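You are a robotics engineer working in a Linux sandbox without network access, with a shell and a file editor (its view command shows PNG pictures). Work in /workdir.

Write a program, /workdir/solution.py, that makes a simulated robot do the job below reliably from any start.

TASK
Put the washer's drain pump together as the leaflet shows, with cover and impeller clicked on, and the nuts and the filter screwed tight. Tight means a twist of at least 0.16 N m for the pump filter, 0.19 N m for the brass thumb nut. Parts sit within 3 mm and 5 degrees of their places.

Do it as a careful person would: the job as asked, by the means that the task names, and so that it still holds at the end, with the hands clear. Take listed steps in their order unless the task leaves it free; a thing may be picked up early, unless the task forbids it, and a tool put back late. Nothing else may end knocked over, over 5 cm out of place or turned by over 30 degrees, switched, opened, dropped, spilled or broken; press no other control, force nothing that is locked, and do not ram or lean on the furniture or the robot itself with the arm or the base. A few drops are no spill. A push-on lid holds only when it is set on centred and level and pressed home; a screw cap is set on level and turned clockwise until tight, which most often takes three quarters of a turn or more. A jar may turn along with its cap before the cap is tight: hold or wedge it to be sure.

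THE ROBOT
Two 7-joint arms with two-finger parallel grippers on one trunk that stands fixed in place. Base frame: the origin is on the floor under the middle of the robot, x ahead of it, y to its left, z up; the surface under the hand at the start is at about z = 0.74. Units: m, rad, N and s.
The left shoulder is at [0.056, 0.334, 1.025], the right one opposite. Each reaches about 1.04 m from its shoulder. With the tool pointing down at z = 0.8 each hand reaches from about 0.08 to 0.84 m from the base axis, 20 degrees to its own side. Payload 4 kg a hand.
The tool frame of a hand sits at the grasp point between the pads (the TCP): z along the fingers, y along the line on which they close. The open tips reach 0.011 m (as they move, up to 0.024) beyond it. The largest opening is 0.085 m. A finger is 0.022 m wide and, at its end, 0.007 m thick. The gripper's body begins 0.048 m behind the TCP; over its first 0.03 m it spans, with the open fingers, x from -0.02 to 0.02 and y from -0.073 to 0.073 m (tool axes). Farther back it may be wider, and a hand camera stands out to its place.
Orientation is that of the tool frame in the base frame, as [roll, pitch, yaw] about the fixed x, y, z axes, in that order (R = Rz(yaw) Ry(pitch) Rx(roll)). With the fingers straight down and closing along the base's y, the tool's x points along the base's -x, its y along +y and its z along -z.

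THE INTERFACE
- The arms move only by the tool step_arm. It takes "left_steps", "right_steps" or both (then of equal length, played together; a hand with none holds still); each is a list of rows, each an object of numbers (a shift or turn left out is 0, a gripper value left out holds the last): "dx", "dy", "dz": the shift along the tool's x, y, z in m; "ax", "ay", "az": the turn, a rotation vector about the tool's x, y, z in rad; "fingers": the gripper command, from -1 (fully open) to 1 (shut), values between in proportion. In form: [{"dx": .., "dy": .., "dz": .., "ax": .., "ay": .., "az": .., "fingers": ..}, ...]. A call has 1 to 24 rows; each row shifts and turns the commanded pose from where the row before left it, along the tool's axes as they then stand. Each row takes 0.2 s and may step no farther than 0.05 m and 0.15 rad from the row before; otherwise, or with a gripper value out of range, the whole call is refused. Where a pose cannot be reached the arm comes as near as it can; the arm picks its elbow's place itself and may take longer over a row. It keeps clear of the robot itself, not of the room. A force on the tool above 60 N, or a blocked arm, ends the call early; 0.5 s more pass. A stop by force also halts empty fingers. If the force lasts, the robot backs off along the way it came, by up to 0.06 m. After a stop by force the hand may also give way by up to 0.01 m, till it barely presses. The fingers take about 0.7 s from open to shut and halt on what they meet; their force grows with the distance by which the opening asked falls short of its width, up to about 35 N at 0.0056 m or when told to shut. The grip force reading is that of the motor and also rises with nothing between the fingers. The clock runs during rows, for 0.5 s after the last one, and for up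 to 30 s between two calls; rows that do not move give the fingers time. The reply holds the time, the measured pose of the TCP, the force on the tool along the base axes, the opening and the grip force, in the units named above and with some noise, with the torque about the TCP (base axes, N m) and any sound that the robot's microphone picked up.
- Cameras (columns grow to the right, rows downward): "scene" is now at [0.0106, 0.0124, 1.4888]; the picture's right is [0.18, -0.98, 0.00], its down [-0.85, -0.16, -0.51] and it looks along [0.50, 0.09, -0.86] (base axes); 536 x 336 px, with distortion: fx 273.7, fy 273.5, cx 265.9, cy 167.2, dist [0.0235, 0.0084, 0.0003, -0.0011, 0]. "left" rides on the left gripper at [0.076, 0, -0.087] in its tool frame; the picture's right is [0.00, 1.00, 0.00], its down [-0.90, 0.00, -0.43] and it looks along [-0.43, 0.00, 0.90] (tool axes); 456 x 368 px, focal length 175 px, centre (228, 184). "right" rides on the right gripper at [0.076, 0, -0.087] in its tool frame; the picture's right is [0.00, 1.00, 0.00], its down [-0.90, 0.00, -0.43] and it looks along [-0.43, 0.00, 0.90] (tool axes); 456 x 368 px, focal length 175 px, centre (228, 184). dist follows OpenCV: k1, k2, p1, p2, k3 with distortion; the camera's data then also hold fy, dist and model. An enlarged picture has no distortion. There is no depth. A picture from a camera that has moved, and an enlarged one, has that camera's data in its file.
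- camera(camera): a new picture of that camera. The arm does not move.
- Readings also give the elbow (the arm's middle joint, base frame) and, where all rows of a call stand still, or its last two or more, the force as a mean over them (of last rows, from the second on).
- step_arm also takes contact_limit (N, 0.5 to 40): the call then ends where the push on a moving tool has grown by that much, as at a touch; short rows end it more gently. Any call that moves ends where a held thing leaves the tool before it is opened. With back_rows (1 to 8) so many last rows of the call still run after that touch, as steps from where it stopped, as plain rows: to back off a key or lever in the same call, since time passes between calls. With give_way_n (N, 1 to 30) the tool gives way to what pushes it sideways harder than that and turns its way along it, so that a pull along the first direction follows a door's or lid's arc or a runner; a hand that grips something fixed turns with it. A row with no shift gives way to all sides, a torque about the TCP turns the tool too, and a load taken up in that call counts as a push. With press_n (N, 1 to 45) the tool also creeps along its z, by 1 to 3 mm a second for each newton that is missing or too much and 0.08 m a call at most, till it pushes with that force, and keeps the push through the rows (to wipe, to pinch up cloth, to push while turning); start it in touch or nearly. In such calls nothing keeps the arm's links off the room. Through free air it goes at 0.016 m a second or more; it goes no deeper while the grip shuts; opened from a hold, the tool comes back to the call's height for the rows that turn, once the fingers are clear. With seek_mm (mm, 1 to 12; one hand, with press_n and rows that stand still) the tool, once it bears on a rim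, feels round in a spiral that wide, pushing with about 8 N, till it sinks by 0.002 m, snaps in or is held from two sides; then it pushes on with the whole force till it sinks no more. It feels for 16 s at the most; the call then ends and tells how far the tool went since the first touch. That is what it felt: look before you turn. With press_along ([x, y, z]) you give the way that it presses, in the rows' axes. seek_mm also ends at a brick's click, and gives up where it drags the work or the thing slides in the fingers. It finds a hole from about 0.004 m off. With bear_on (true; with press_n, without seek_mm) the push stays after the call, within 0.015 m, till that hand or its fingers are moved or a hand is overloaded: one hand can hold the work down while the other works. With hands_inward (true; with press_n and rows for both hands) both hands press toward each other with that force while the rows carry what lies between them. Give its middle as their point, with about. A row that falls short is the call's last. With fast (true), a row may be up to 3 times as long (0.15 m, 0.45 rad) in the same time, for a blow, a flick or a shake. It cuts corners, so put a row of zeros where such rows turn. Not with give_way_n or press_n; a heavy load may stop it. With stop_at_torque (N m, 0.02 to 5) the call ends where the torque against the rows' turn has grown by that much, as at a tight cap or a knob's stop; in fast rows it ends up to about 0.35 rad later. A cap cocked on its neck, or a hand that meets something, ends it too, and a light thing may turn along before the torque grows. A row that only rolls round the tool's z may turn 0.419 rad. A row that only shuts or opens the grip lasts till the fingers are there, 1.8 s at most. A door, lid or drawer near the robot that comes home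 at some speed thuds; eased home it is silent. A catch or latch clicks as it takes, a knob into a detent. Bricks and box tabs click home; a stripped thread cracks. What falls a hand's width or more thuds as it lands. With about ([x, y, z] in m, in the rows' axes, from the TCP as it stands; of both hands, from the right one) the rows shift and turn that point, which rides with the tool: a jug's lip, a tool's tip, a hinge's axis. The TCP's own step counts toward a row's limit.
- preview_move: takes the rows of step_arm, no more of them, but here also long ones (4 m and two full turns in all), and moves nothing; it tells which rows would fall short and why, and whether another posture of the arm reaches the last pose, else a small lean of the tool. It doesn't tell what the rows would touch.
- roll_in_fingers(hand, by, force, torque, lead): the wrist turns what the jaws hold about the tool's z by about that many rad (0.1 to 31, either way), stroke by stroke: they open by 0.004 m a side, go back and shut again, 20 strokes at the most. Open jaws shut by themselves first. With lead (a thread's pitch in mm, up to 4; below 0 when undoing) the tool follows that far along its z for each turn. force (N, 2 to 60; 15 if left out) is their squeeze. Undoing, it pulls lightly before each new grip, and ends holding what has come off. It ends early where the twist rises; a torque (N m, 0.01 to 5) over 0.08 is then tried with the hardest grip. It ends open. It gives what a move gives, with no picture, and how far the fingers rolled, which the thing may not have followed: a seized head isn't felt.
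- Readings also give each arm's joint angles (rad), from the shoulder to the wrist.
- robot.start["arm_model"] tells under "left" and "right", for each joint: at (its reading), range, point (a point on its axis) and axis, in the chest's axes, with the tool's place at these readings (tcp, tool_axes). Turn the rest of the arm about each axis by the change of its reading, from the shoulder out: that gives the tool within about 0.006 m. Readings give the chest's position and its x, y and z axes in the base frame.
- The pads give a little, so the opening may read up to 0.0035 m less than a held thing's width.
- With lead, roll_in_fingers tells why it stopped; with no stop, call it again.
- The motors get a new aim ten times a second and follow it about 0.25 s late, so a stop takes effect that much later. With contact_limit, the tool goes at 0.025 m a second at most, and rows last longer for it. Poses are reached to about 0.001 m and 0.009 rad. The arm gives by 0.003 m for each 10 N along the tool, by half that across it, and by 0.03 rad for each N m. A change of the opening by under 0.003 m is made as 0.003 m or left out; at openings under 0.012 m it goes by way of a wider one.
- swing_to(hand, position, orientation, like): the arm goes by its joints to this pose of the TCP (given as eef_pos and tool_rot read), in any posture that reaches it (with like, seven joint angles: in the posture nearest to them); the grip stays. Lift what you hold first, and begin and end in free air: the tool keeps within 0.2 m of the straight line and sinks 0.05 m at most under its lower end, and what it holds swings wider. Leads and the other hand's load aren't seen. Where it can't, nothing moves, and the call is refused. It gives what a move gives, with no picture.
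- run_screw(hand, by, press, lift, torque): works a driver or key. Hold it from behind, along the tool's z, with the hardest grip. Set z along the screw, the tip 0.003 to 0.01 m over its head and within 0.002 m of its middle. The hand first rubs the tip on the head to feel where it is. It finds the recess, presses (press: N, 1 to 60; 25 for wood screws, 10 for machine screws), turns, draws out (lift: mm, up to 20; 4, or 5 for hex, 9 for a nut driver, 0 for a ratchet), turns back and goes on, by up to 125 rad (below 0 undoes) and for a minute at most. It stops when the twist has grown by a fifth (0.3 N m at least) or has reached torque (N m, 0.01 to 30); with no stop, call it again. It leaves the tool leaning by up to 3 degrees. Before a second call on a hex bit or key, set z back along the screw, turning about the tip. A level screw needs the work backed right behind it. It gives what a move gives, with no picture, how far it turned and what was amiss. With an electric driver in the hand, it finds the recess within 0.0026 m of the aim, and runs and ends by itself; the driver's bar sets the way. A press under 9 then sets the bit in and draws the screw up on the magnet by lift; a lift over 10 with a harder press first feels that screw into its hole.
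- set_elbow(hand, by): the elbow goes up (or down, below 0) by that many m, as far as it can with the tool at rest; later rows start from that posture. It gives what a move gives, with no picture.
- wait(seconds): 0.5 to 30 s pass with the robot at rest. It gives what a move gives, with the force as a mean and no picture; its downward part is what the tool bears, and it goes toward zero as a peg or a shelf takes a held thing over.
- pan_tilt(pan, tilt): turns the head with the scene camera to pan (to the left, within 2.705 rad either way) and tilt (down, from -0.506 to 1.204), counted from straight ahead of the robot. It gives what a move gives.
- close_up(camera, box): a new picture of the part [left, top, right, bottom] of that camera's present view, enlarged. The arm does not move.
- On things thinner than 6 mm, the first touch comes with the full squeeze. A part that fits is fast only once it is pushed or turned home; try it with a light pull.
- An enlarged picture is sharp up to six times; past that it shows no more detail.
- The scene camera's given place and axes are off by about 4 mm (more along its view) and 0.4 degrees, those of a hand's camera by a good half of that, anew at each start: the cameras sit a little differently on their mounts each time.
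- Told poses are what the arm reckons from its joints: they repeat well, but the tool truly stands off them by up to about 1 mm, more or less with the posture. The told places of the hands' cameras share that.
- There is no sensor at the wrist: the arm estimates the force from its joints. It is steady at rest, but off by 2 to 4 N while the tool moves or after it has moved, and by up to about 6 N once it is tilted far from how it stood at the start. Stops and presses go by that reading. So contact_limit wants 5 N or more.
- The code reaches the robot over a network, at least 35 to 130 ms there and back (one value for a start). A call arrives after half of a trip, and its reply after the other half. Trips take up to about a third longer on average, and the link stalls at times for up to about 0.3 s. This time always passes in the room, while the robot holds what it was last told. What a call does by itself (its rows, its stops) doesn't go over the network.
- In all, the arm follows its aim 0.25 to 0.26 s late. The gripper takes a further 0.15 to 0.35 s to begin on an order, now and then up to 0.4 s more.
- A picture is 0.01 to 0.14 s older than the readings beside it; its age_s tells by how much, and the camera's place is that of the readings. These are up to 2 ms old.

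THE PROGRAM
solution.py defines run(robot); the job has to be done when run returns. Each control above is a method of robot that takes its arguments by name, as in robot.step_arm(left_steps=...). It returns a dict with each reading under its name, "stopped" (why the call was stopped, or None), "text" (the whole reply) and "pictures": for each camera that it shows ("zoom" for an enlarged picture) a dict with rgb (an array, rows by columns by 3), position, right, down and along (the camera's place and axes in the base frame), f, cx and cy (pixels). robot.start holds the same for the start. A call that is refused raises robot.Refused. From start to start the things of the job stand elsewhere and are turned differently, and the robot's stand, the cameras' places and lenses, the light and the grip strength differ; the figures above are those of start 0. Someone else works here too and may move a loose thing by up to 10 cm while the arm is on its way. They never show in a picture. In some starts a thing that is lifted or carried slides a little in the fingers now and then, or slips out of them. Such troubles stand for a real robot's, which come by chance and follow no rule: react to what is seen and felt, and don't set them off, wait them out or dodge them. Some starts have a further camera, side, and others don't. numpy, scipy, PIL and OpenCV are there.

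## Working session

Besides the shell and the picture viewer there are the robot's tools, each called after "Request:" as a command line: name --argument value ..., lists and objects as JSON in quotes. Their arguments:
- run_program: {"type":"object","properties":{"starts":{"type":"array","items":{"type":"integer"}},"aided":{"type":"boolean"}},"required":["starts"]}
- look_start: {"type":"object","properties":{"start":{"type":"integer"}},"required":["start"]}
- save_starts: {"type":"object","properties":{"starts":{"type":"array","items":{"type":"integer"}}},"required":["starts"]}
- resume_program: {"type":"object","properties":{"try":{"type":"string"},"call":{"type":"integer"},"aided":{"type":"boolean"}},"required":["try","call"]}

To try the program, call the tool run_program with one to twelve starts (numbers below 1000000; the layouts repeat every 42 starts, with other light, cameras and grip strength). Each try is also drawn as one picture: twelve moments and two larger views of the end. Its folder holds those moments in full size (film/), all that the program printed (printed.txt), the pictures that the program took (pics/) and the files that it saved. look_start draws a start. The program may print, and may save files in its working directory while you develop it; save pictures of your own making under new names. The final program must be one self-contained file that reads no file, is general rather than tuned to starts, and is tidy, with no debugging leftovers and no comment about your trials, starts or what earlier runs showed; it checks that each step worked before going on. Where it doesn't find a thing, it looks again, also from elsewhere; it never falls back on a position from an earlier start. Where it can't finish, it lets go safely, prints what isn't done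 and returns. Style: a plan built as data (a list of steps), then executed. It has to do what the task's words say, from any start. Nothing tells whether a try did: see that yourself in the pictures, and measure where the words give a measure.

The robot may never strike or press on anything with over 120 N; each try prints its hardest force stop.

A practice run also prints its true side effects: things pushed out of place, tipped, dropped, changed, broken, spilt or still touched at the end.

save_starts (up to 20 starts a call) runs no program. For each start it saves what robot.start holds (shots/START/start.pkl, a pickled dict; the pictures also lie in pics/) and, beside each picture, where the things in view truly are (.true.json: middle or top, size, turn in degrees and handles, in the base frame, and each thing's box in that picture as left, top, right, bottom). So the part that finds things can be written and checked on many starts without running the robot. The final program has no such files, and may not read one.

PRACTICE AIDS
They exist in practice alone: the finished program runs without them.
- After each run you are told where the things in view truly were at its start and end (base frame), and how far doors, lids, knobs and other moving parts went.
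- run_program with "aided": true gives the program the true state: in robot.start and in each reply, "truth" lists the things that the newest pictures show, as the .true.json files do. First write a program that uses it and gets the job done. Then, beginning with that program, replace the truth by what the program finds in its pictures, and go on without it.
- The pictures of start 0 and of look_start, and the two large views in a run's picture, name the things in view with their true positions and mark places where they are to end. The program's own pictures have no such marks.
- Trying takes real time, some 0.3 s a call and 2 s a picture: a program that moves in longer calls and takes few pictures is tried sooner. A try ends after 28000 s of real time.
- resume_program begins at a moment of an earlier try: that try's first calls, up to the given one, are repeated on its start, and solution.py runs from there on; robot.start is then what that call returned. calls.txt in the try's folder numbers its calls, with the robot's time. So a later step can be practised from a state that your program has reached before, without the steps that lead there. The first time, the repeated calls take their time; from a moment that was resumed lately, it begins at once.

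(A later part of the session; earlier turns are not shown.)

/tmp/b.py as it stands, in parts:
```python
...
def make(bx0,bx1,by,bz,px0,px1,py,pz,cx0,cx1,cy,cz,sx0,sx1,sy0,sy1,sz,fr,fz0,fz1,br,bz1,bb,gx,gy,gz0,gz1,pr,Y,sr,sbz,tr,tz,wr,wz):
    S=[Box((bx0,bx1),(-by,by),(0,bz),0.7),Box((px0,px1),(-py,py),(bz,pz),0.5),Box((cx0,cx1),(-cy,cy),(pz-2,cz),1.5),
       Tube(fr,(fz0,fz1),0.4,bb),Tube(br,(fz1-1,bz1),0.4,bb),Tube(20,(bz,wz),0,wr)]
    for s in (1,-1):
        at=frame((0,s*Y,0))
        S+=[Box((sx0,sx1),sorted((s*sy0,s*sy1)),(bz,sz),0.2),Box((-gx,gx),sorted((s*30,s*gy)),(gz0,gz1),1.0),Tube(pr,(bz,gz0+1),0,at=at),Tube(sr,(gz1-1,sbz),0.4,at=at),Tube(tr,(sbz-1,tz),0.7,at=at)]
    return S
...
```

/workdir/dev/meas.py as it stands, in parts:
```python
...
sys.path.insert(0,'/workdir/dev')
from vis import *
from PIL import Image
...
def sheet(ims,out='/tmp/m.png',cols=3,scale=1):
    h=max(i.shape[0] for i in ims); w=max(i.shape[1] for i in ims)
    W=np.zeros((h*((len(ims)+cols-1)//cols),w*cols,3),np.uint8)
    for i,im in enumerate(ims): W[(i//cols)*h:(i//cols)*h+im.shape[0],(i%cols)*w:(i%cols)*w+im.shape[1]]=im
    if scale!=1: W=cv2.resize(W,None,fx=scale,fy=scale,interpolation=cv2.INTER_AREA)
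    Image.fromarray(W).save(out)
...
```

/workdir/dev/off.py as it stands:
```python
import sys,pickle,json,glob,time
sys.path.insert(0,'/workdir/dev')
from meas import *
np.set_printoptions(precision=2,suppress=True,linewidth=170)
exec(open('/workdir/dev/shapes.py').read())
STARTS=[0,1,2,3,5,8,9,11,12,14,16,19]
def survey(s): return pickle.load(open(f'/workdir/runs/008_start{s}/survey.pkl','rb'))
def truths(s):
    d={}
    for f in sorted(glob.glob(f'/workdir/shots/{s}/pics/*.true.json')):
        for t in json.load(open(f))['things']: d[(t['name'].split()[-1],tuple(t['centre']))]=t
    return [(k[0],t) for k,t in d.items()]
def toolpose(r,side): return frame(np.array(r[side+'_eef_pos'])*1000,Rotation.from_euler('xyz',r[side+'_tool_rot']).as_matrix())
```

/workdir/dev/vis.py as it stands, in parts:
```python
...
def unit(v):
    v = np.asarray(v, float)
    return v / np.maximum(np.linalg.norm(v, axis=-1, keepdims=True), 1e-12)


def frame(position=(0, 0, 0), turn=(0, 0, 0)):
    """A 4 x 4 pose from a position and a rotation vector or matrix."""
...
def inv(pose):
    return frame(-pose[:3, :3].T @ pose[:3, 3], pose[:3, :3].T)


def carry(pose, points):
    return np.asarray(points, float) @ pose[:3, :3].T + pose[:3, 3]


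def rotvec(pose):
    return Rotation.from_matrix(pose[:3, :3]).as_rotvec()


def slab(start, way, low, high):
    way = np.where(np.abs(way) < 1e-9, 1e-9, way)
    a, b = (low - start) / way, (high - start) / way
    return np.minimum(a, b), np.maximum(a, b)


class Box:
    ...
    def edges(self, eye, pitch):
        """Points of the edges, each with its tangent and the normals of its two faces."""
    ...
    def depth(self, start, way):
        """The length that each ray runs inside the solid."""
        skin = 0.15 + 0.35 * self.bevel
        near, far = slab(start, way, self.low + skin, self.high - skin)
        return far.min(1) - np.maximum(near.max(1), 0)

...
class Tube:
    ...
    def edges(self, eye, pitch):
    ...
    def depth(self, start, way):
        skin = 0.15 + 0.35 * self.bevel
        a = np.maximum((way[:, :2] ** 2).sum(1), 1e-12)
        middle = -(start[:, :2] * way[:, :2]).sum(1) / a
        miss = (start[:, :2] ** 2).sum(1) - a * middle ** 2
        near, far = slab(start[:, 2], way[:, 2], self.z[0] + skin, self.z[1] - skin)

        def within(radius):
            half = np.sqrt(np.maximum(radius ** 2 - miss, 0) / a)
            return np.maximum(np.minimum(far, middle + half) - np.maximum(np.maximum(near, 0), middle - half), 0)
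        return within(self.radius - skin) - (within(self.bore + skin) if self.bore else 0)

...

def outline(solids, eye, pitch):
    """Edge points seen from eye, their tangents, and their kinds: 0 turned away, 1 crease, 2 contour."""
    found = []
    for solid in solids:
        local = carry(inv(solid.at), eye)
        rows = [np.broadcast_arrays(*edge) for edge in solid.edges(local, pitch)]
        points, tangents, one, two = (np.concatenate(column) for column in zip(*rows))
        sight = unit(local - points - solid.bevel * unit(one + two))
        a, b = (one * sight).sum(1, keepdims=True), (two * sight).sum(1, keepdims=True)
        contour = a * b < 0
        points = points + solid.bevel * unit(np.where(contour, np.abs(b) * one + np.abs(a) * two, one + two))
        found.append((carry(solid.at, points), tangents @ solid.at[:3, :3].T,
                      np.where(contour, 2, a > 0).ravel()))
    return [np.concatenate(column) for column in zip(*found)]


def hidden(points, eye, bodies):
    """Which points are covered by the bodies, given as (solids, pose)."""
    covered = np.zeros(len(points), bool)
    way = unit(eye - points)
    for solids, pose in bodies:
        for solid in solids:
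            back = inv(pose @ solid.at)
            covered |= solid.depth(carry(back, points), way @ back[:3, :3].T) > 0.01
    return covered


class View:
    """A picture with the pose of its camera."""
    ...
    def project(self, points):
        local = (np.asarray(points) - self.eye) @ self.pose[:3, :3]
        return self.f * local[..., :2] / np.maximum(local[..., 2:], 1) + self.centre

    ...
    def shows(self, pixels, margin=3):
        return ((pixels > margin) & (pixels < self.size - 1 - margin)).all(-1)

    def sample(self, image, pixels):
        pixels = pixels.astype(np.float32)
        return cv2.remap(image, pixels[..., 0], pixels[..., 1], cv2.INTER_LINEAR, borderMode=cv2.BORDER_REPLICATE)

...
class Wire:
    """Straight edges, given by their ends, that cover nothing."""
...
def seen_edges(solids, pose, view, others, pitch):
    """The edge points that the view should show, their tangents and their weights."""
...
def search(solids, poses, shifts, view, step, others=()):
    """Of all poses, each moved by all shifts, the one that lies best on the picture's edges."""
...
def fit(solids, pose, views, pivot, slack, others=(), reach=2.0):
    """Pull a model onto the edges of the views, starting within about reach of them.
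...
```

```bash
cd /workdir && cat > dev/shapes.py <<'E'
TABLE = 740.0
STUD_Y = 67.5
COIL_X = -56.25


def both_sides(make):
    return [solid for side in (1, -1) for solid in make(side)]


def span(side, near, far):
    return sorted((side * near, side * far))


@dataclass(frozen=True, eq=False)
class Kind:
    """What a thing looks like. Its origin is the middle of its underside, its axes are the pump's."""
    name: str
    solids: list
    folds: int      # how often it looks the same in a full turn; 0 if it is round
    tint: tuple     # log brightness, log red to green, log blue to green, against the table
    spread: tuple   # how far these vary
    patch: tuple    # inner and outer radius and height of the patch that has this tint
    radius: float
    rests: tuple = (np.eye(4),)


# The pump body: x points away from the coil, y along the studs, z through the well.
BODY = Kind("pump body", [
    Box((-85.2, 44.9), (-80, 80), (0, 17.9), 0.7),
    Box((-74.4, -37.5), (-27.2, 27.2), (17.9, 25.9), 0.5),
    Box((-70.1, -42.4), (-20.95, 20.95), (24, 44), 1.5),
    Tube(20, (17.9, 54.5), bore=11.5),
    Tube(34.05, (54.3, 60.05), 0.4, bore=17.75),
    Tube(22.5, (59, 64.2), 0.4, bore=17.75),
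] + both_sides(lambda side: [
    Box((-34.1, 18), span(side, 19.25, 33.25), (17.9, 46), 0.2),
    Box((-10.65, 10.65), span(side, 30, 78), (54.4, 60), 1.0),
    Tube(8.7, (17.9, 55.4), at=frame((0, side * STUD_Y, 0))),
    Tube(8.9, (59, 68.9), 0.4, at=frame((0, side * STUD_Y, 0))),
    Tube(2.7, (68, 90.3), 0.7, at=frame((0, side * STUD_Y, 0))),
]), 1, (-0.3, 0.45, -0.4), (0.5, 0.15, 0.2), (40, 85, 18), 105)

COVER = Kind("coil cover", [Box((-17.6, 17.6), (-24.6, 24.6), (0, 22), 0.5)],
             2, (-0.5, -0.4, 0.68), (0.7, 0.25, 0.25), (0, 18, 15), 30)

ROTOR = Kind("magnet rotor", [Tube(9.97, (0, 24.1), 0.6), Tube(3.05, (23, 55), 0.6)],
             0, (-1.1, 0.07, 0.14), (0.4, 0.12, 0.12), (0, 9, 14), 14)

GUIDE = Kind("shaft guide", [Tube(16.2, (0, 5.4), 0.4, bore=3.3), Tube(8.55, (4.4, 15.7), 0.4, bore=3.3)],
             0, (0.12, 0.1, 0.14), (0.2, 0.07, 0.07), (0, 15, 6), 17)

IMPELLER = Kind("impeller", [Tube(7.6, (0, 16.5), 0.3), Box((-19, 19), (-1.5, 1.5), (0, 14.7), 0.3),
                             Box((-1.5, 1.5), (-19, 19), (0, 14.7), 0.3)],
                4, (-1.1, 1.25, 0.1), (0.7, 0.35, 0.18), (0, 10, 11), 19)

RING = Kind("seal ring", [Tube(28.95, (0, 8.5), 0.3, bore=23.3)],
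            0, (-0.6, 0.8, -0.38), (0.6, 0.3, 0.22), (23, 29, 6), 30)

HOUSING = Kind("pump housing", [
    Tube(28.15, (0, 72), 0.5, bore=22.75),
    Tube(10.9, (20, 45), 0.5, at=frame((0, -7.5, 19.9), -np.pi / 2 * Y)),
    Tube(17.05, (20, 46.2), 0.5, at=frame((0, 0, 40.4), np.pi / 2 * Y)),
] + both_sides(lambda side: [
    Box((-11.05, 11.05), span(side, 24, 78), (0, 5.85), 0.3),
    Tube(3.15, (5.8, 5.9), at=frame((0, side * STUD_Y, 0))),
]), 1, (-0.3, 0.07, 0.15), (0.7, 0.07, 0.08), (0, 34, 36), 60)

NUT = Kind("brass thumb nut", [Tube(12.24, (4, 13.6), 0.3, bore=3.2), Tube(8.8, (0, 5), 0.3)],
           0, (-0.4, 0.36, -0.9), (0.8, 0.22, 0.35), (0, 11, 11), 13)

# The filter lies on the rims of its cage and its cap, with its grip at any angle.
FILTER = Kind("pump filter", [Tube(19.8, (0, 35.8), 0.3), Tube(22.1, (34.8, 47.3), 0.5),
                              Tube(28.9, (46.3, 52.1), 0.7), Box((-24.8, 24.8), (-6.05, 6.05), (50, 70), 1.5)],
              2, (-0.7, -0.7, 0.13), (0.8, 0.3, 0.12), (0, 24, 26), 42,
              tuple(frame((-35, 0, 19.4), np.radians(79) * Y) @ frame(turn=roll * Z)
                    for roll in np.radians(range(0, 180, 30))))

# The edges of the open finger pads, in the tool frame.
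PADS = both_sides(lambda side: [Wire(
    [(-10.4, side * 42.55, -16), (-10.4, side * 42.55, 6)], [(-5.4, side * 42.55, 11.6), (6.6, side * 42.55, 11.6)],
    [(11.6, side * 44, -25), (11.6, side * 44, 5)], [(11.6, side * 49.1, -25), (11.6, side * 49.1, 5)],
    [(10.5, side * 43.5, 9.6), (10.5, side * 48, 9.6)])])


def tip_reach(gap):
    """How far the finger tips stand beyond the TCP."""
    return np.sqrt(57.5 ** 2 - (gap / 2 - 5.6) ** 2) - 33.2


def gripper(gap):
    """The hand in its tool frame."""
    half, tip = gap / 2, tip_reach(gap)
    swing = np.arcsin((half - 5.6) / 57.5) - np.arcsin(37 / 57.5)
    knuckle = (30.6, -83.5) + 31.7 * np.array([np.cos(swing + 0.12), -np.sin(swing + 0.12)])

    def bar(side, start, end, width):
        way = np.subtract(end, start) * (side, 1)
        at = frame((0, side * start[0], start[1]), np.arctan2(way[1], way[0]) * X)
        return Box((-width / 2, width / 2), (-3, np.linalg.norm(way) + 3), (-6, 6), at=at)
    return both_sides(lambda side: [
        Box((-7, 7), span(side, half, half + 7.5), (tip - 5, tip)),
        Box((-11, 11), span(side, half, half + 7.5), (tip - 37.5, tip - 2)),
        bar(side, (half + 7, tip - 22), (half + 25.5, tip - 51), 22),
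        bar(side, (half + 25.5, tip - 51), knuckle, 22),
        bar(side, (13.2, -77.5), (half + 7.5, tip - 44.5), 39),
    ]) + [Box((-20, 20), (-38, 38), (-90, -62)), Box((-60, 38), (-43, 43), (-130, -74)), Tube(47, (-330, -120))]


CAMERA = Box((38, 100), (-28, 28), (-130, -70))
E
cat > dev/head.py <<'E'
from dataclasses import dataclass
from functools import lru_cache

import cv2
import numpy as np
from scipy.spatial.transform import Rotation

E
sed -i '1,4d' dev/vis.py && head -3 dev/vis.py && sed -i 's/^from vis import \*/exec(open("\/workdir\/dev\/head.py").read()+open("\/workdir\/dev\/vis.py").read())/' dev/meas.py
cat > dev/sight.py <<'E'
CELL = 2.0
GRID = np.stack(np.meshgrid(np.arange(200, 900, CELL), np.arange(-700, 700, CELL), indexing="ij"), -1)


def silhouette(view, bodies):
    """The pixels that the bodies cover."""
    mask = np.zeros(view.rgb.shape[:2], np.uint8)
    for solids, pose in bodies:
        for solid in solids:
            points = carry(pose, skin((solid,)))
            points = points[(points - view.eye) @ view.pose[:3, 2] > 10]
            if len(points) > 2:
                cv2.fillConvexPoly(mask, cv2.convexHull(view.project(points).round().astype(np.int32)), 1)
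    return cv2.dilate(mask, np.ones((3, 3))) > 0


def tints(view):
    """Each pixel's brightness and colour against those of the table around it, and how like the table it is."""
    red, green, blue = np.log(cv2.GaussianBlur(view.rgb, (0, 0), 0.7) + 8).transpose(2, 0, 1)
    tint = np.dstack([green, red - green, blue - green])
    table = (red < green) & (blue < green - 0.02) & (green > np.median(green) - 0.7)
    if table.mean() < 0.05:
        return tint * 0, np.zeros(green.shape, np.float32)
    relative = tint - np.median(tint[table], axis=0)
    for _ in range(2):
        weight = (np.abs(relative) < (0.4, 0.06, 0.07)).all(2).astype(np.float32)[..., None] + 1e-4
        known = np.where(weight > 0.5, tint, tint - relative)
        relative = tint - cv2.blur(known * weight, (91, 91)) / cv2.blur(weight, (91, 91))[..., None]
    return relative, np.exp(-0.5 * ((relative[..., 1:] / 0.06) ** 2).sum(2)).astype(np.float32)


def ring_mean(image, known, inner, outer):
    """The mean of the known values in a ring around each cell of the grid; what is unknown weighs little."""
    steps = np.arange(-int(outer / CELL), int(outer / CELL) + 1) * CELL
    distance = np.hypot(*np.meshgrid(steps, steps))
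    kernel = ((distance >= inner) & (distance <= outer)).astype(np.float32)
    kernel /= kernel.sum()
    return cv2.filter2D(image * known, -1, kernel) / np.maximum(cv2.filter2D(known, -1, kernel), 0.6)


def likely_spots(kind, view, bodies):
    """Where on the table the colours of a view suggest such a thing: (score, point), the best first."""
    relative, bare = tints(view)
    likeness = np.exp(-0.5 * (((relative - kind.tint) / kind.spread) ** 2).sum(2)).astype(np.float32) * (1 - bare)
    inner, outer, height = kind.patch
    pixels = view.project(np.dstack([GRID, np.full(GRID.shape[:2], TABLE + height)]))
    free = (~silhouette(view, [*view.covers, *bodies])).astype(np.float32)
    known = view.sample(free, pixels) * view.shows(pixels, 1).astype(np.float32)
    score = ring_mean(view.sample(likeness, pixels), known, inner, outer)
    score *= ring_mean(view.sample(bare, pixels), known, kind.radius + 5, 1.2 * kind.radius + 14)
    spots = []
    while len(spots) < 3 and score.max() > 0.08:
        best = GRID.reshape(-1, 2)[score.argmax()]
        spots.append((score.max(), np.array([*best, TABLE])))
        score[np.linalg.norm(GRID - best, axis=2) < 2 * outer] = 0
    return spots


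def level_shifts(reach, step):
    steps = np.arange(-int(reach / step), int(reach / step) + 1) * step
    return np.array([(x, y, 0) for x in steps for y in steps if np.hypot(x, y) <= reach])


def turns(folds, step):
    """The turns about z that make a thing look different, about step apart."""
    if not folds:
        return [np.eye(4)]
    return [frame(turn=angle * Z) for angle in np.linspace(0, 2 * np.pi / folds, int(2 * np.pi / folds / step), False)]


def fit_level(kind, pose, view, bodies, reach=2.0):
    """Fit a thing that stands on something level."""
    slack = [10, 10, 0.5, 0.002, 0.002, 0.2 if kind.folds else 1e-4]
    return fit(kind.solids, pose, [view], frame(pose[:3, 3]), slack, bodies, reach)


def recognise(kind, spot, view, bodies):
    """The pose of a thing that rests near a spot, and the share of its edges that the view shows."""
    step = 1 + kind.radius / 30
    upright = len(kind.rests) == 1
    poses = [frame(spot) @ turn @ rest for turn in turns(kind.folds if upright else 1, 3 * step / kind.radius)
             for rest in kind.rests]
    pose = search(kind.solids, poses, level_shifts(10 + 0.45 * kind.radius, step), view, step, bodies)
    return fit_level(kind, pose, view, bodies, 1.5 * step)
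E
python - <<'E'
import re
s=open('/workdir/dev/vis.py').read()
s=s.replace('''def outline(solids''','''@lru_cache(maxsize=400)
def skin(solids):
    """Points along all edges of the solids."""
    eyes = [1000 * way for way in (X, Y, -X, -Y)]
    return np.concatenate([carry(solid.at, edge[0]) for solid in solids
                           for eye in eyes[:4 if isinstance(solid, Tube) else 1] for edge in solid.edges(eye, 5.0)])


def outline(solids''')
open('/workdir/dev/vis.py','w').write(s)
E
cat >> dev/off.py <<'E'
exec(open('/workdir/dev/sight.py').read())
KINDS=dict(body=BODY,housing=HOUSING,filter=FILTER,cover=COVER,ring=RING,impeller=IMPELLER,guide=GUIDE,nut=NUT,rotor=ROTOR)
def calib(d,side):
    v=View(d['pic']); tool=toolpose(d['r'],side)
    g=np.arange(-7,7.1,0.7); sh=np.array([(a,b,c) for a in g for b in g for c in np.arange(-9,9.1,1.5)])@v.pose[:3,:3].T
    p=search(PADS,[tool],sh,v,0.8)
    p,share=fit(PADS,p,[v],v.pose,[3,3,4,.001,.001,.004],reach=1.0)
    return inv(v.told)@tool@inv(p)@v.told
def views(s):
    S=survey(s); out=[]
    for side in('left','right'):
        C=calib(S[side,0,2],side)
        for k in (1,0):
            for j in (0,1):
                d=S[side,k,j]; out.append(View(d['pic'],C,[(gripper(85),toolpose(d['r'],side))]))
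    return out
E
cat > /tmp/f.py <<'E'
exec(open('dev/off.py').read())
for s in [int(a) for a in sys.argv[1:]] or STARTS:
    V=views(s); T=truths(s); bodies=[]; o=[]; t0=time.time()
    for name,kind in KINDS.items():
        spots=sorted([(sc,tuple(p),i) for i,v in enumerate(V) for sc,p in likely_spots(kind,v,bodies)],reverse=True)
        tr=[np.array(t['centre'])*1000 for n,t in T if n==name]
        n=0; good=[]
        for sc,p,i in spots:
            if any(np.hypot(*(np.array(p)-g)[:2])<25 for g in good): continue
            pose,share=recognise(kind,np.array(p),V[i],bodies)
            c=carry(pose,[0,0,35]) if name=='filter' else pose[:3,3]
            e=min([np.hypot(*(c-t)[:2]) for t in tr] or [0]); e0=np.hypot(*(np.array(p)-c)[:2])
            o.append(f"{name[:3]} {sc:.2f}/{share:.2f} s{e0:.0f} e{e:.1f}"+(f" {pose[:2,3]} {np.degrees(rotvec(pose))[2]:.1f}" if name=='body' else ''))
            bodies.append((kind.solids,pose)); good.append(c); n+=1
            if n==(2 if name=='nut' else 1): break
        f=[sc for sc,p,i in spots if all(np.hypot(*(np.array(p)-g)[:2])>kind.radius+15 for g in good)]
        if f: o[-1]+=f' F{f[0]:.2f}'
    print(s,' | '.join(o),f'{time.time()-t0:.0f}s',flush=True)
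E
python /tmp/f.py
```

```text
X, Y, Z = np.eye(3)


0 bod 0.19/0.79 s31 e0.0 [599.34  20.93] -0.1 | hou 0.43/0.91 s9 e1.8 F0.26 | fil 0.69/0.80 s2 e1.7 | cov 0.73/0.84 s5 e1.2 | rin 0.82/0.96 s1 e2.4 | imp 0.62/0.00 s7 e7.3 | gui 0.48/0.83 s1 e1.5 F0.11 | nut 0.85/0.92 s1 e1.1 | nut 0.80/0.92 s0 e1.7 | rot 0.67/1.00 s0 e1.9 10s
1 bod 0.18/0.90 s23 e0.0 [601.27  70.13] 0.0 | hou 0.41/0.81 s11 e0.7 F0.26 | fil 0.74/0.88 s6 e0.5 | cov 0.87/0.95 s3 e0.9 F0.15 | rin 0.69/0.99 s1 e1.2 F0.09 | imp 0.36/0.86 s1 e0.2 | gui 0.76/0.96 s0 e0.9 F0.54 | nut 0.87/0.89 s0 e0.7 | nut 0.77/0.00 s0 e1.0 F0.10 | rot 0.71/0.83 s0 e1.2 F0.10 10s
2 bod 0.17/0.81 s12 e0.0 [650.02  19.1 ] -0.0 | hou 0.33/0.76 s24 e0.8 F0.15 | fil 0.79/0.89 s4 e0.9 F0.12 | cov 0.98/1.00 s2 e1.3 | rin 0.80/0.98 s1 e0.8 | imp 0.81/0.94 s1 e1.2 | gui 0.73/0.75 s2 e1.7 | nut 0.73/0.00 s0 e0.0 | nut 0.71/0.96 s2 e1.4 | rot 0.74/0.97 s4 e0.8 F0.09 11s
3 bod 0.21/0.81 s32 e0.0 [599.83  20.18] -0.0 | hou 0.34/0.91 s20 e0.6 F0.17 | fil 0.60/0.88 s6 e0.9 | cov 0.97/0.92 s3 e0.6 F0.15 | rin 0.76/0.97 s1 e1.4 | imp 0.76/0.91 s1 e1.3 | gui 0.42/0.00 s0 e547.6 F0.42 | nut 0.86/0.96 s1 e0.6 | nut 0.82/0.88 s1 e1.3 | rot 0.67/0.83 s1 e0.3 11s
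5 bod 0.18/0.78 s13 e0.0 [649.7   71.16] -0.2 | hou 0.38/0.82 s3 e0.9 F0.15 | fil 0.77/0.61 s21 e1.9 | cov 0.97/0.96 s4 e0.9 | rin 0.80/0.97 s1 e0.4 | imp 0.67/0.90 s1 e0.3 | gui 0.71/0.84 s0 e0.4 F0.46 | nut 0.87/0.88 s1 e0.7 | nut 0.79/0.83 s1 e0.6 F0.10 | rot 0.61/1.00 s1 e0.4 F0.09 11s
8 bod 0.21/0.86 s29 e0.0 [599.25  69.24] -0.3 | hou 0.40/0.00 s23 e13.3 F0.14 | fil 0.68/0.90 s6 e0.9 | cov 0.82/0.86 s4 e0.5 | rin 0.74/1.00 s1 e1.3 | imp 0.74/0.97 s1 e1.3 | gui 0.65/0.86 s1 e0.6 F0.46 | nut 0.78/0.97 s1 e0.7 | nut 0.73/0.96 s1 e1.0 F0.09 | rot 0.73/0.00 s0 e2.8 F0.10 10s
9 bod 0.18/0.84 s24 e0.0 [601.23  19.77] 0.1 | hou 0.29/0.17 s23 e331.1 F0.23 | fil 0.70/0.87 s3 e1.7 | cov 0.98/0.83 s1 e2.0 | rin 0.78/0.96 s1 e2.8 | imp 0.68/0.97 s1 e2.5 | gui 0.69/0.89 s0 e2.8 F0.40 | nut 0.81/0.91 s1 e2.0 | nut 0.55/0.95 s3 e1.6 | rot 0.67/1.00 s0 e1.1 F0.33 11s
11 bod 0.19/0.84 s16 e0.0 [649.52  20.15] -0.1 | hou 0.40/0.66 s17 e1.5 F0.17 | fil 0.73/0.73 s12 e1.2 | cov 0.97/0.94 s4 e0.7 | rin 0.85/0.99 s1 e0.6 | imp 0.54/0.95 s1 e1.1 | gui 0.75/0.97 s1 e0.7 F0.16 | nut 0.88/0.95 s1 e1.0 | nut 0.88/0.94 s1 e1.4 | rot 0.69/0.86 s3 e1.0 10s
12 bod 0.19/0.88 s31 e0.0 [651.22 170.04] -0.2 | hou 0.54/0.87 s20 e1.4 F0.13 | fil 0.70/0.00 s22 e15.1 | cov 0.96/0.66 s4 e0.4 | rin 0.83/0.98 s1 e0.7 | imp 0.80/0.93 s1 e1.1 | gui 0.71/0.79 s1 e0.3 | nut 0.83/0.97 s1 e1.1 | nut 0.83/0.92 s1 e0.8 | rot 0.73/0.95 s1 e1.7 9s
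14 bod 0.20/0.82 s12 e0.0 [649.74 118.6 ] -0.3 | hou 0.45/0.88 s10 e1.0 F0.14 | fil 0.75/0.91 s13 e1.2 F0.14 | cov 0.97/0.98 s1 e0.6 | rin 0.79/0.00 s0 e1.4 | imp 0.74/0.97 s2 e3.0 | gui 0.70/0.77 s2 e2.5 | nut 0.81/0.89 s1 e0.9 | nut 0.45/0.89 s2 e0.5 F0.10 | rot 0.64/0.93 s1 e0.7 F0.08 10s
16 bod 0.20/0.77 s24 e0.0 [599.41 172.6 ] 0.4 F0.08 | hou 0.46/0.78 s8 e0.3 F0.25 | fil 0.74/0.79 s5 e0.7 | cov 0.97/0.82 s3 e1.5 F0.14 | rin 0.75/0.95 s1 e1.8 | imp 0.71/0.94 s0 e1.8 | gui 0.75/0.75 s2 e2.5 F0.36 | nut 0.85/0.97 s1 e1.7 | nut 0.84/0.96 s2 e2.2 F0.11 | rot 0.73/0.82 s0 e2.0 F0.17 10s
19 bod 0.26/0.85 s33 e0.0 [601.12 -30.43] 0.0 F0.10 | hou 0.27/0.60 s36 e12.0 F0.20 | fil 0.66/0.84 s16 e1.3 | cov 0.91/0.94 s3 e1.3 | rin 0.72/0.98 s1 e1.0 | imp 0.83/0.96 s1 e0.6 | gui 0.69/0.75 s7 e3.8 F0.40 | nut 0.85/0.99 s1 e1.1 | nut 0.38/0.94 s3 e0.8 | rot 0.64/0.98 s1 e1.0 F0.36 10s
```

```bash
cd /workdir && cat > /tmp/g.py <<'E'
exec(open('dev/off.py').read())
V=views(1); ims=[]
for i,v in enumerate(V):
    rel,bare=tints(v)
    for sc,p in likely_spots(NUT,v,[]):
        if sc>0.5:
            P,T,W=seen_edges(NUT.solids,frame(p),v,[],2); print(i,round(sc,2),p,v.project(p),len(P),hidden(p[None]+Z*20,v.eye,v.covers))
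for s in (0,2,3,19):
    V=views(s); v=V[1]; rel,bare=tints(v)
    pose,_=recognise(BODY,np.array([{0:600,2:650,3:600,19:600}[s],{0:20,2:20,3:20,19:-30}[s],740]),v,[])
    P=carry(pose,[(x,y,18) for x in range(-80,45,5) for y in range(-75,76,5)]); P=P[~hidden(P+Z*0.5,v.eye,[(BODY.solids,pose)])]; P=P[v.shows(v.project(P))]
    f=v.sample(rel,v.project(P)[None])[0]; print(s,np.percentile(f,[10,50,90],axis=0).T.tolist().__repr__()[:0],np.round(np.percentile(f,[10,50,90],axis=0).T,2).tolist())
    ims+=[v.rgb.astype(np.uint8),np.dstack([bare*255]*3).astype(np.uint8)]
sheet(ims,cols=4,scale=0.7)
E
python /tmp/g.py
```

```text
3 0.87 [484. 100. 740.] [220.87 166.2 ] 79 [False]
4 0.64 [486.  96. 740.] [156.87 356.32] 61 [False]
5 0.77 [ 770. -240.  740.] [123.05  43.07] 0 [ True]
6 0.8 [484.  98. 740.] [ 75.21 166.95] 84 [False]
0  [[-0.78, -0.19, -0.04], [0.19, 0.27, 0.32], [-0.22, -0.16, -0.09]]
2  [[-0.76, -0.2, 0.03], [0.24, 0.29, 0.33], [-0.22, -0.16, -0.1]]
3  [[-0.7, -0.22, -0.06], [0.22, 0.28, 0.33], [-0.22, -0.15, -0.1]]
19  [[-0.74, -0.2, -0.03], [0.2, 0.28, 0.32], [-0.22, -0.16, -0.09]]
```

View /tmp/m.png

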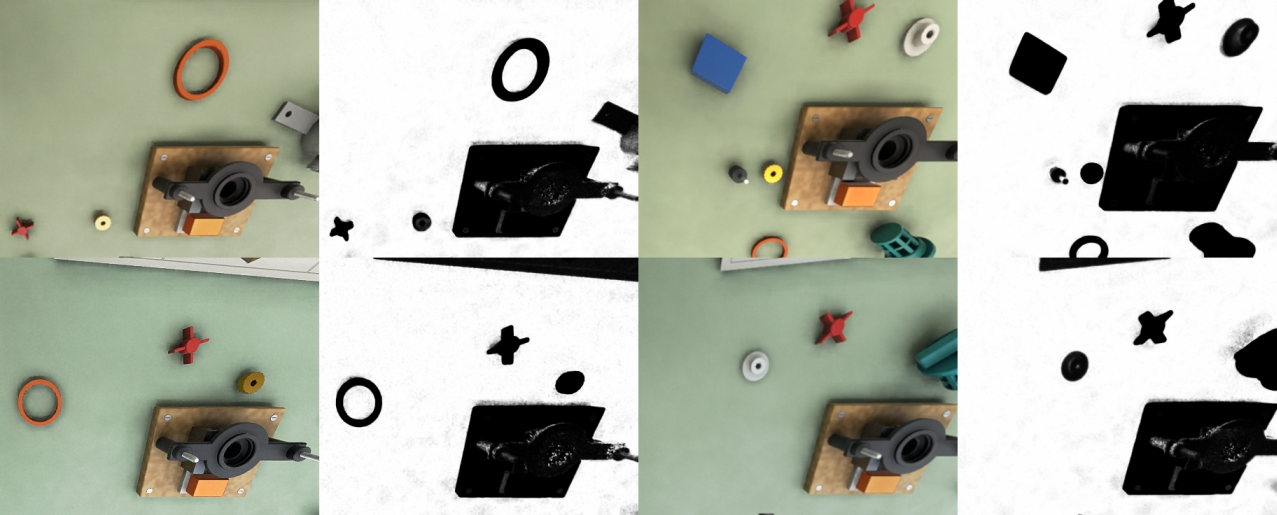

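```bash
cd /workdir && python - <<'E'
s=open('dev/vis.py').read()
s=s.replace('''        """The length that each ray runs inside the solid."""''','''        """The share of each way that runs inside the solid."""''')
s=s.replace("return far.min(1) - np.maximum(near.max(1), 0)","return np.minimum(far.min(1), 1) - np.maximum(near.max(1), 0)")
s=s.replace("""        near, far = slab(start[:, 2], way[:, 2], self.z[0] + skin, self.z[1] - skin)
""","""        near, far = np.clip(slab(start[:, 2], way[:, 2], self.z[0] + skin, self.z[1] - skin), 0, 1)
""")
s=s.replace("np.maximum(np.maximum(near, 0), middle - half), 0)","np.maximum(near, middle - half), 0)")
s=s.replace("    way = unit(eye - points)\n","    way = eye - points\n").replace("way @ back[:3, :3].T) > 0.01","way @ back[:3, :3].T) > 1e-4")
s=s.replace("skin = 0.15","rind = 0.15").replace("+ skin","+ rind").replace("- skin","- rind")
open('dev/vis.py','w').write(s)
s=open('dev/shapes.py').read()
s=s.replace("(-0.3, 0.45, -0.4), (0.5, 0.15, 0.2), (40, 85, 18), 105)","(-0.3, 0.28, -0.16), (0.6, 0.09, 0.09), (35, 85, 18), 95)")
open('dev/shapes.py','w').write(s)
E
cat > /tmp/f.py <<'E'
exec(open('dev/off.py').read())
res={k:([],[]) for k in KINDS}
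for s in [int(a) for a in sys.argv[1:]] or STARTS:
    V=views(s); T=truths(s); bodies=[]; o=[]; t0=time.time()
    for name,kind in KINDS.items():
        spots=sorted([(sc,tuple(p),i) for i,v in enumerate(V) for sc,p in likely_spots(kind,v,bodies)],reverse=True)
        tr=[np.array(t['centre'])*1000 for n,t in T if n==name]
        good=[]
        for sc,p,i in spots:
            pose,share=recognise(kind,np.array(p),V[i],bodies)
            c=carry(pose,[0,0,35]) if name=='filter' else pose[:3,3]
            if name=='body' and not tr: tr=[c]
            e=min([np.hypot(*(c-t)[:2]) for t in tr])
            res[name][int(e>6)].append((round(float(share),2),round(float(sc),2),s,int(e)))
            if e<=6 and all(np.hypot(*(c-g[0])[:2])>10 for g in good): good.append((c,pose))
        bodies+=[(kind.solids,g[1]) for g in good]
        if len(good)<len(tr): print('missing',s,name)
for k,(g,b) in res.items(): print(k,len(g),'good lo',sorted(g)[:4],'med',np.median([x[0] for x in g]),'\n    bad hi',sorted(b)[::-1][:6])
E
timeout 570 python /tmp/f.py
```

```text
body 39 good lo [(0.73, 0.35, 16, 0), (0.75, 0.33, 16, 1), (0.78, 0.25, 5, 0), (0.78, 0.28, 19, 1)] med 0.83 
    bad hi [(0.95, 0.1, 5, 40), (0.56, 0.11, 14, 38), (0.55, 0.22, 16, 778), (0.55, 0.11, 12, 36), (0.48, 0.12, 12, 744), (0.47, 0.13, 16, 742)]
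housing 24 good lo [(0.4, 0.32, 8, 5), (0.56, 0.27, 0, 3), (0.64, 0.4, 8, 0), (0.66, 0.4, 11, 1)] med 0.785 
    bad hi [(0.6, 0.27, 19, 11), (0.44, 0.12, 5, 350), (0.43, 0.24, 1, 145), (0.37, 0.22, 2, 11), (0.37, 0.19, 9, 15), (0.37, 0.13, 14, 129)]
filter 31 good lo [(0.61, 0.77, 5, 1), (0.63, 0.24, 2, 5), (0.73, 0.73, 11, 1), (0.75, 0.73, 16, 1)] med 0.87 
    bad hi [(0.74, 0.09, 16, 17), (0.66, 0.12, 16, 9), (0.61, 0.08, 3, 8), (0.59, 0.08, 14, 17), (0.55, 0.08, 1, 19), (0.54, 0.21, 14, 9)]
cover 31 good lo [(0.47, 0.18, 0, 4), (0.57, 0.17, 19, 4), (0.66, 0.1, 12, 4), (0.66, 0.96, 12, 0)] med 0.93 
    bad hi [(0.84, 0.26, 11, 10), (0.71, 0.29, 9, 8), (0.7, 0.15, 1, 423), (0.65, 0.11, 9, 10), (0.62, 0.18, 9, 380), (0.6, 0.23, 11, 10)]
ring 29 good lo [(0.92, 0.08, 19, 0), (0.92, 0.23, 12, 0), (0.95, 0.75, 16, 1), (0.96, 0.78, 9, 2)] med 0.98 
    bad hi [(0.15, 0.09, 1, 63)]
impeller 44 good lo [(0.82, 0.35, 1, 0), (0.84, 0.08, 12, 1), (0.86, 0.36, 1, 0), (0.86, 0.69, 12, 1)] med 0.92 
    bad hi [(0.66, 0.1, 2, 15), (0.44, 0.1, 14, 13), (0.33, 0.13, 19, 12), (0.33, 0.12, 8, 13), (0.31, 0.15, 12, 15)]
guide 28 good lo [(0.75, 0.69, 19, 3), (0.75, 0.73, 2, 1), (0.75, 0.75, 16, 2), (0.77, 0.7, 14, 2)] med 0.86 
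    bad hi [(0.63, 0.23, 19, 439), (0.62, 0.31, 16, 330), (0.58, 0.38, 9, 256), (0.58, 0.27, 9, 235), (0.57, 0.11, 0, 489), (0.55, 0.17, 16, 629)]
nut 66 good lo [(0.39, 0.11, 0, 5), (0.43, 0.12, 3, 5), (0.48, 0.15, 0, 2), (0.55, 0.11, 12, 2)] med 0.945 
    bad hi [(0.9, 0.16, 12, 9), (0.81, 0.08, 1, 9), (0.73, 0.1, 14, 801), (0.7, 0.1, 1, 465), (0.68, 0.09, 8, 503), (0.59, 0.22, 5, 8)]
rotor 45 good lo [(0.53, 0.36, 5, 4), (0.82, 0.73, 16, 1), (0.83, 0.67, 3, 0), (0.83, 0.71, 1, 1)] med 0.94 
    bad hi [(0.67, 0.1, 1, 251), (0.53, 0.09, 8, 479), (0.52, 0.09, 1, 239), (0.48, 0.08, 14, 208), (0.46, 0.09, 5, 166), (0.41, 0.1, 16, 296)]
```

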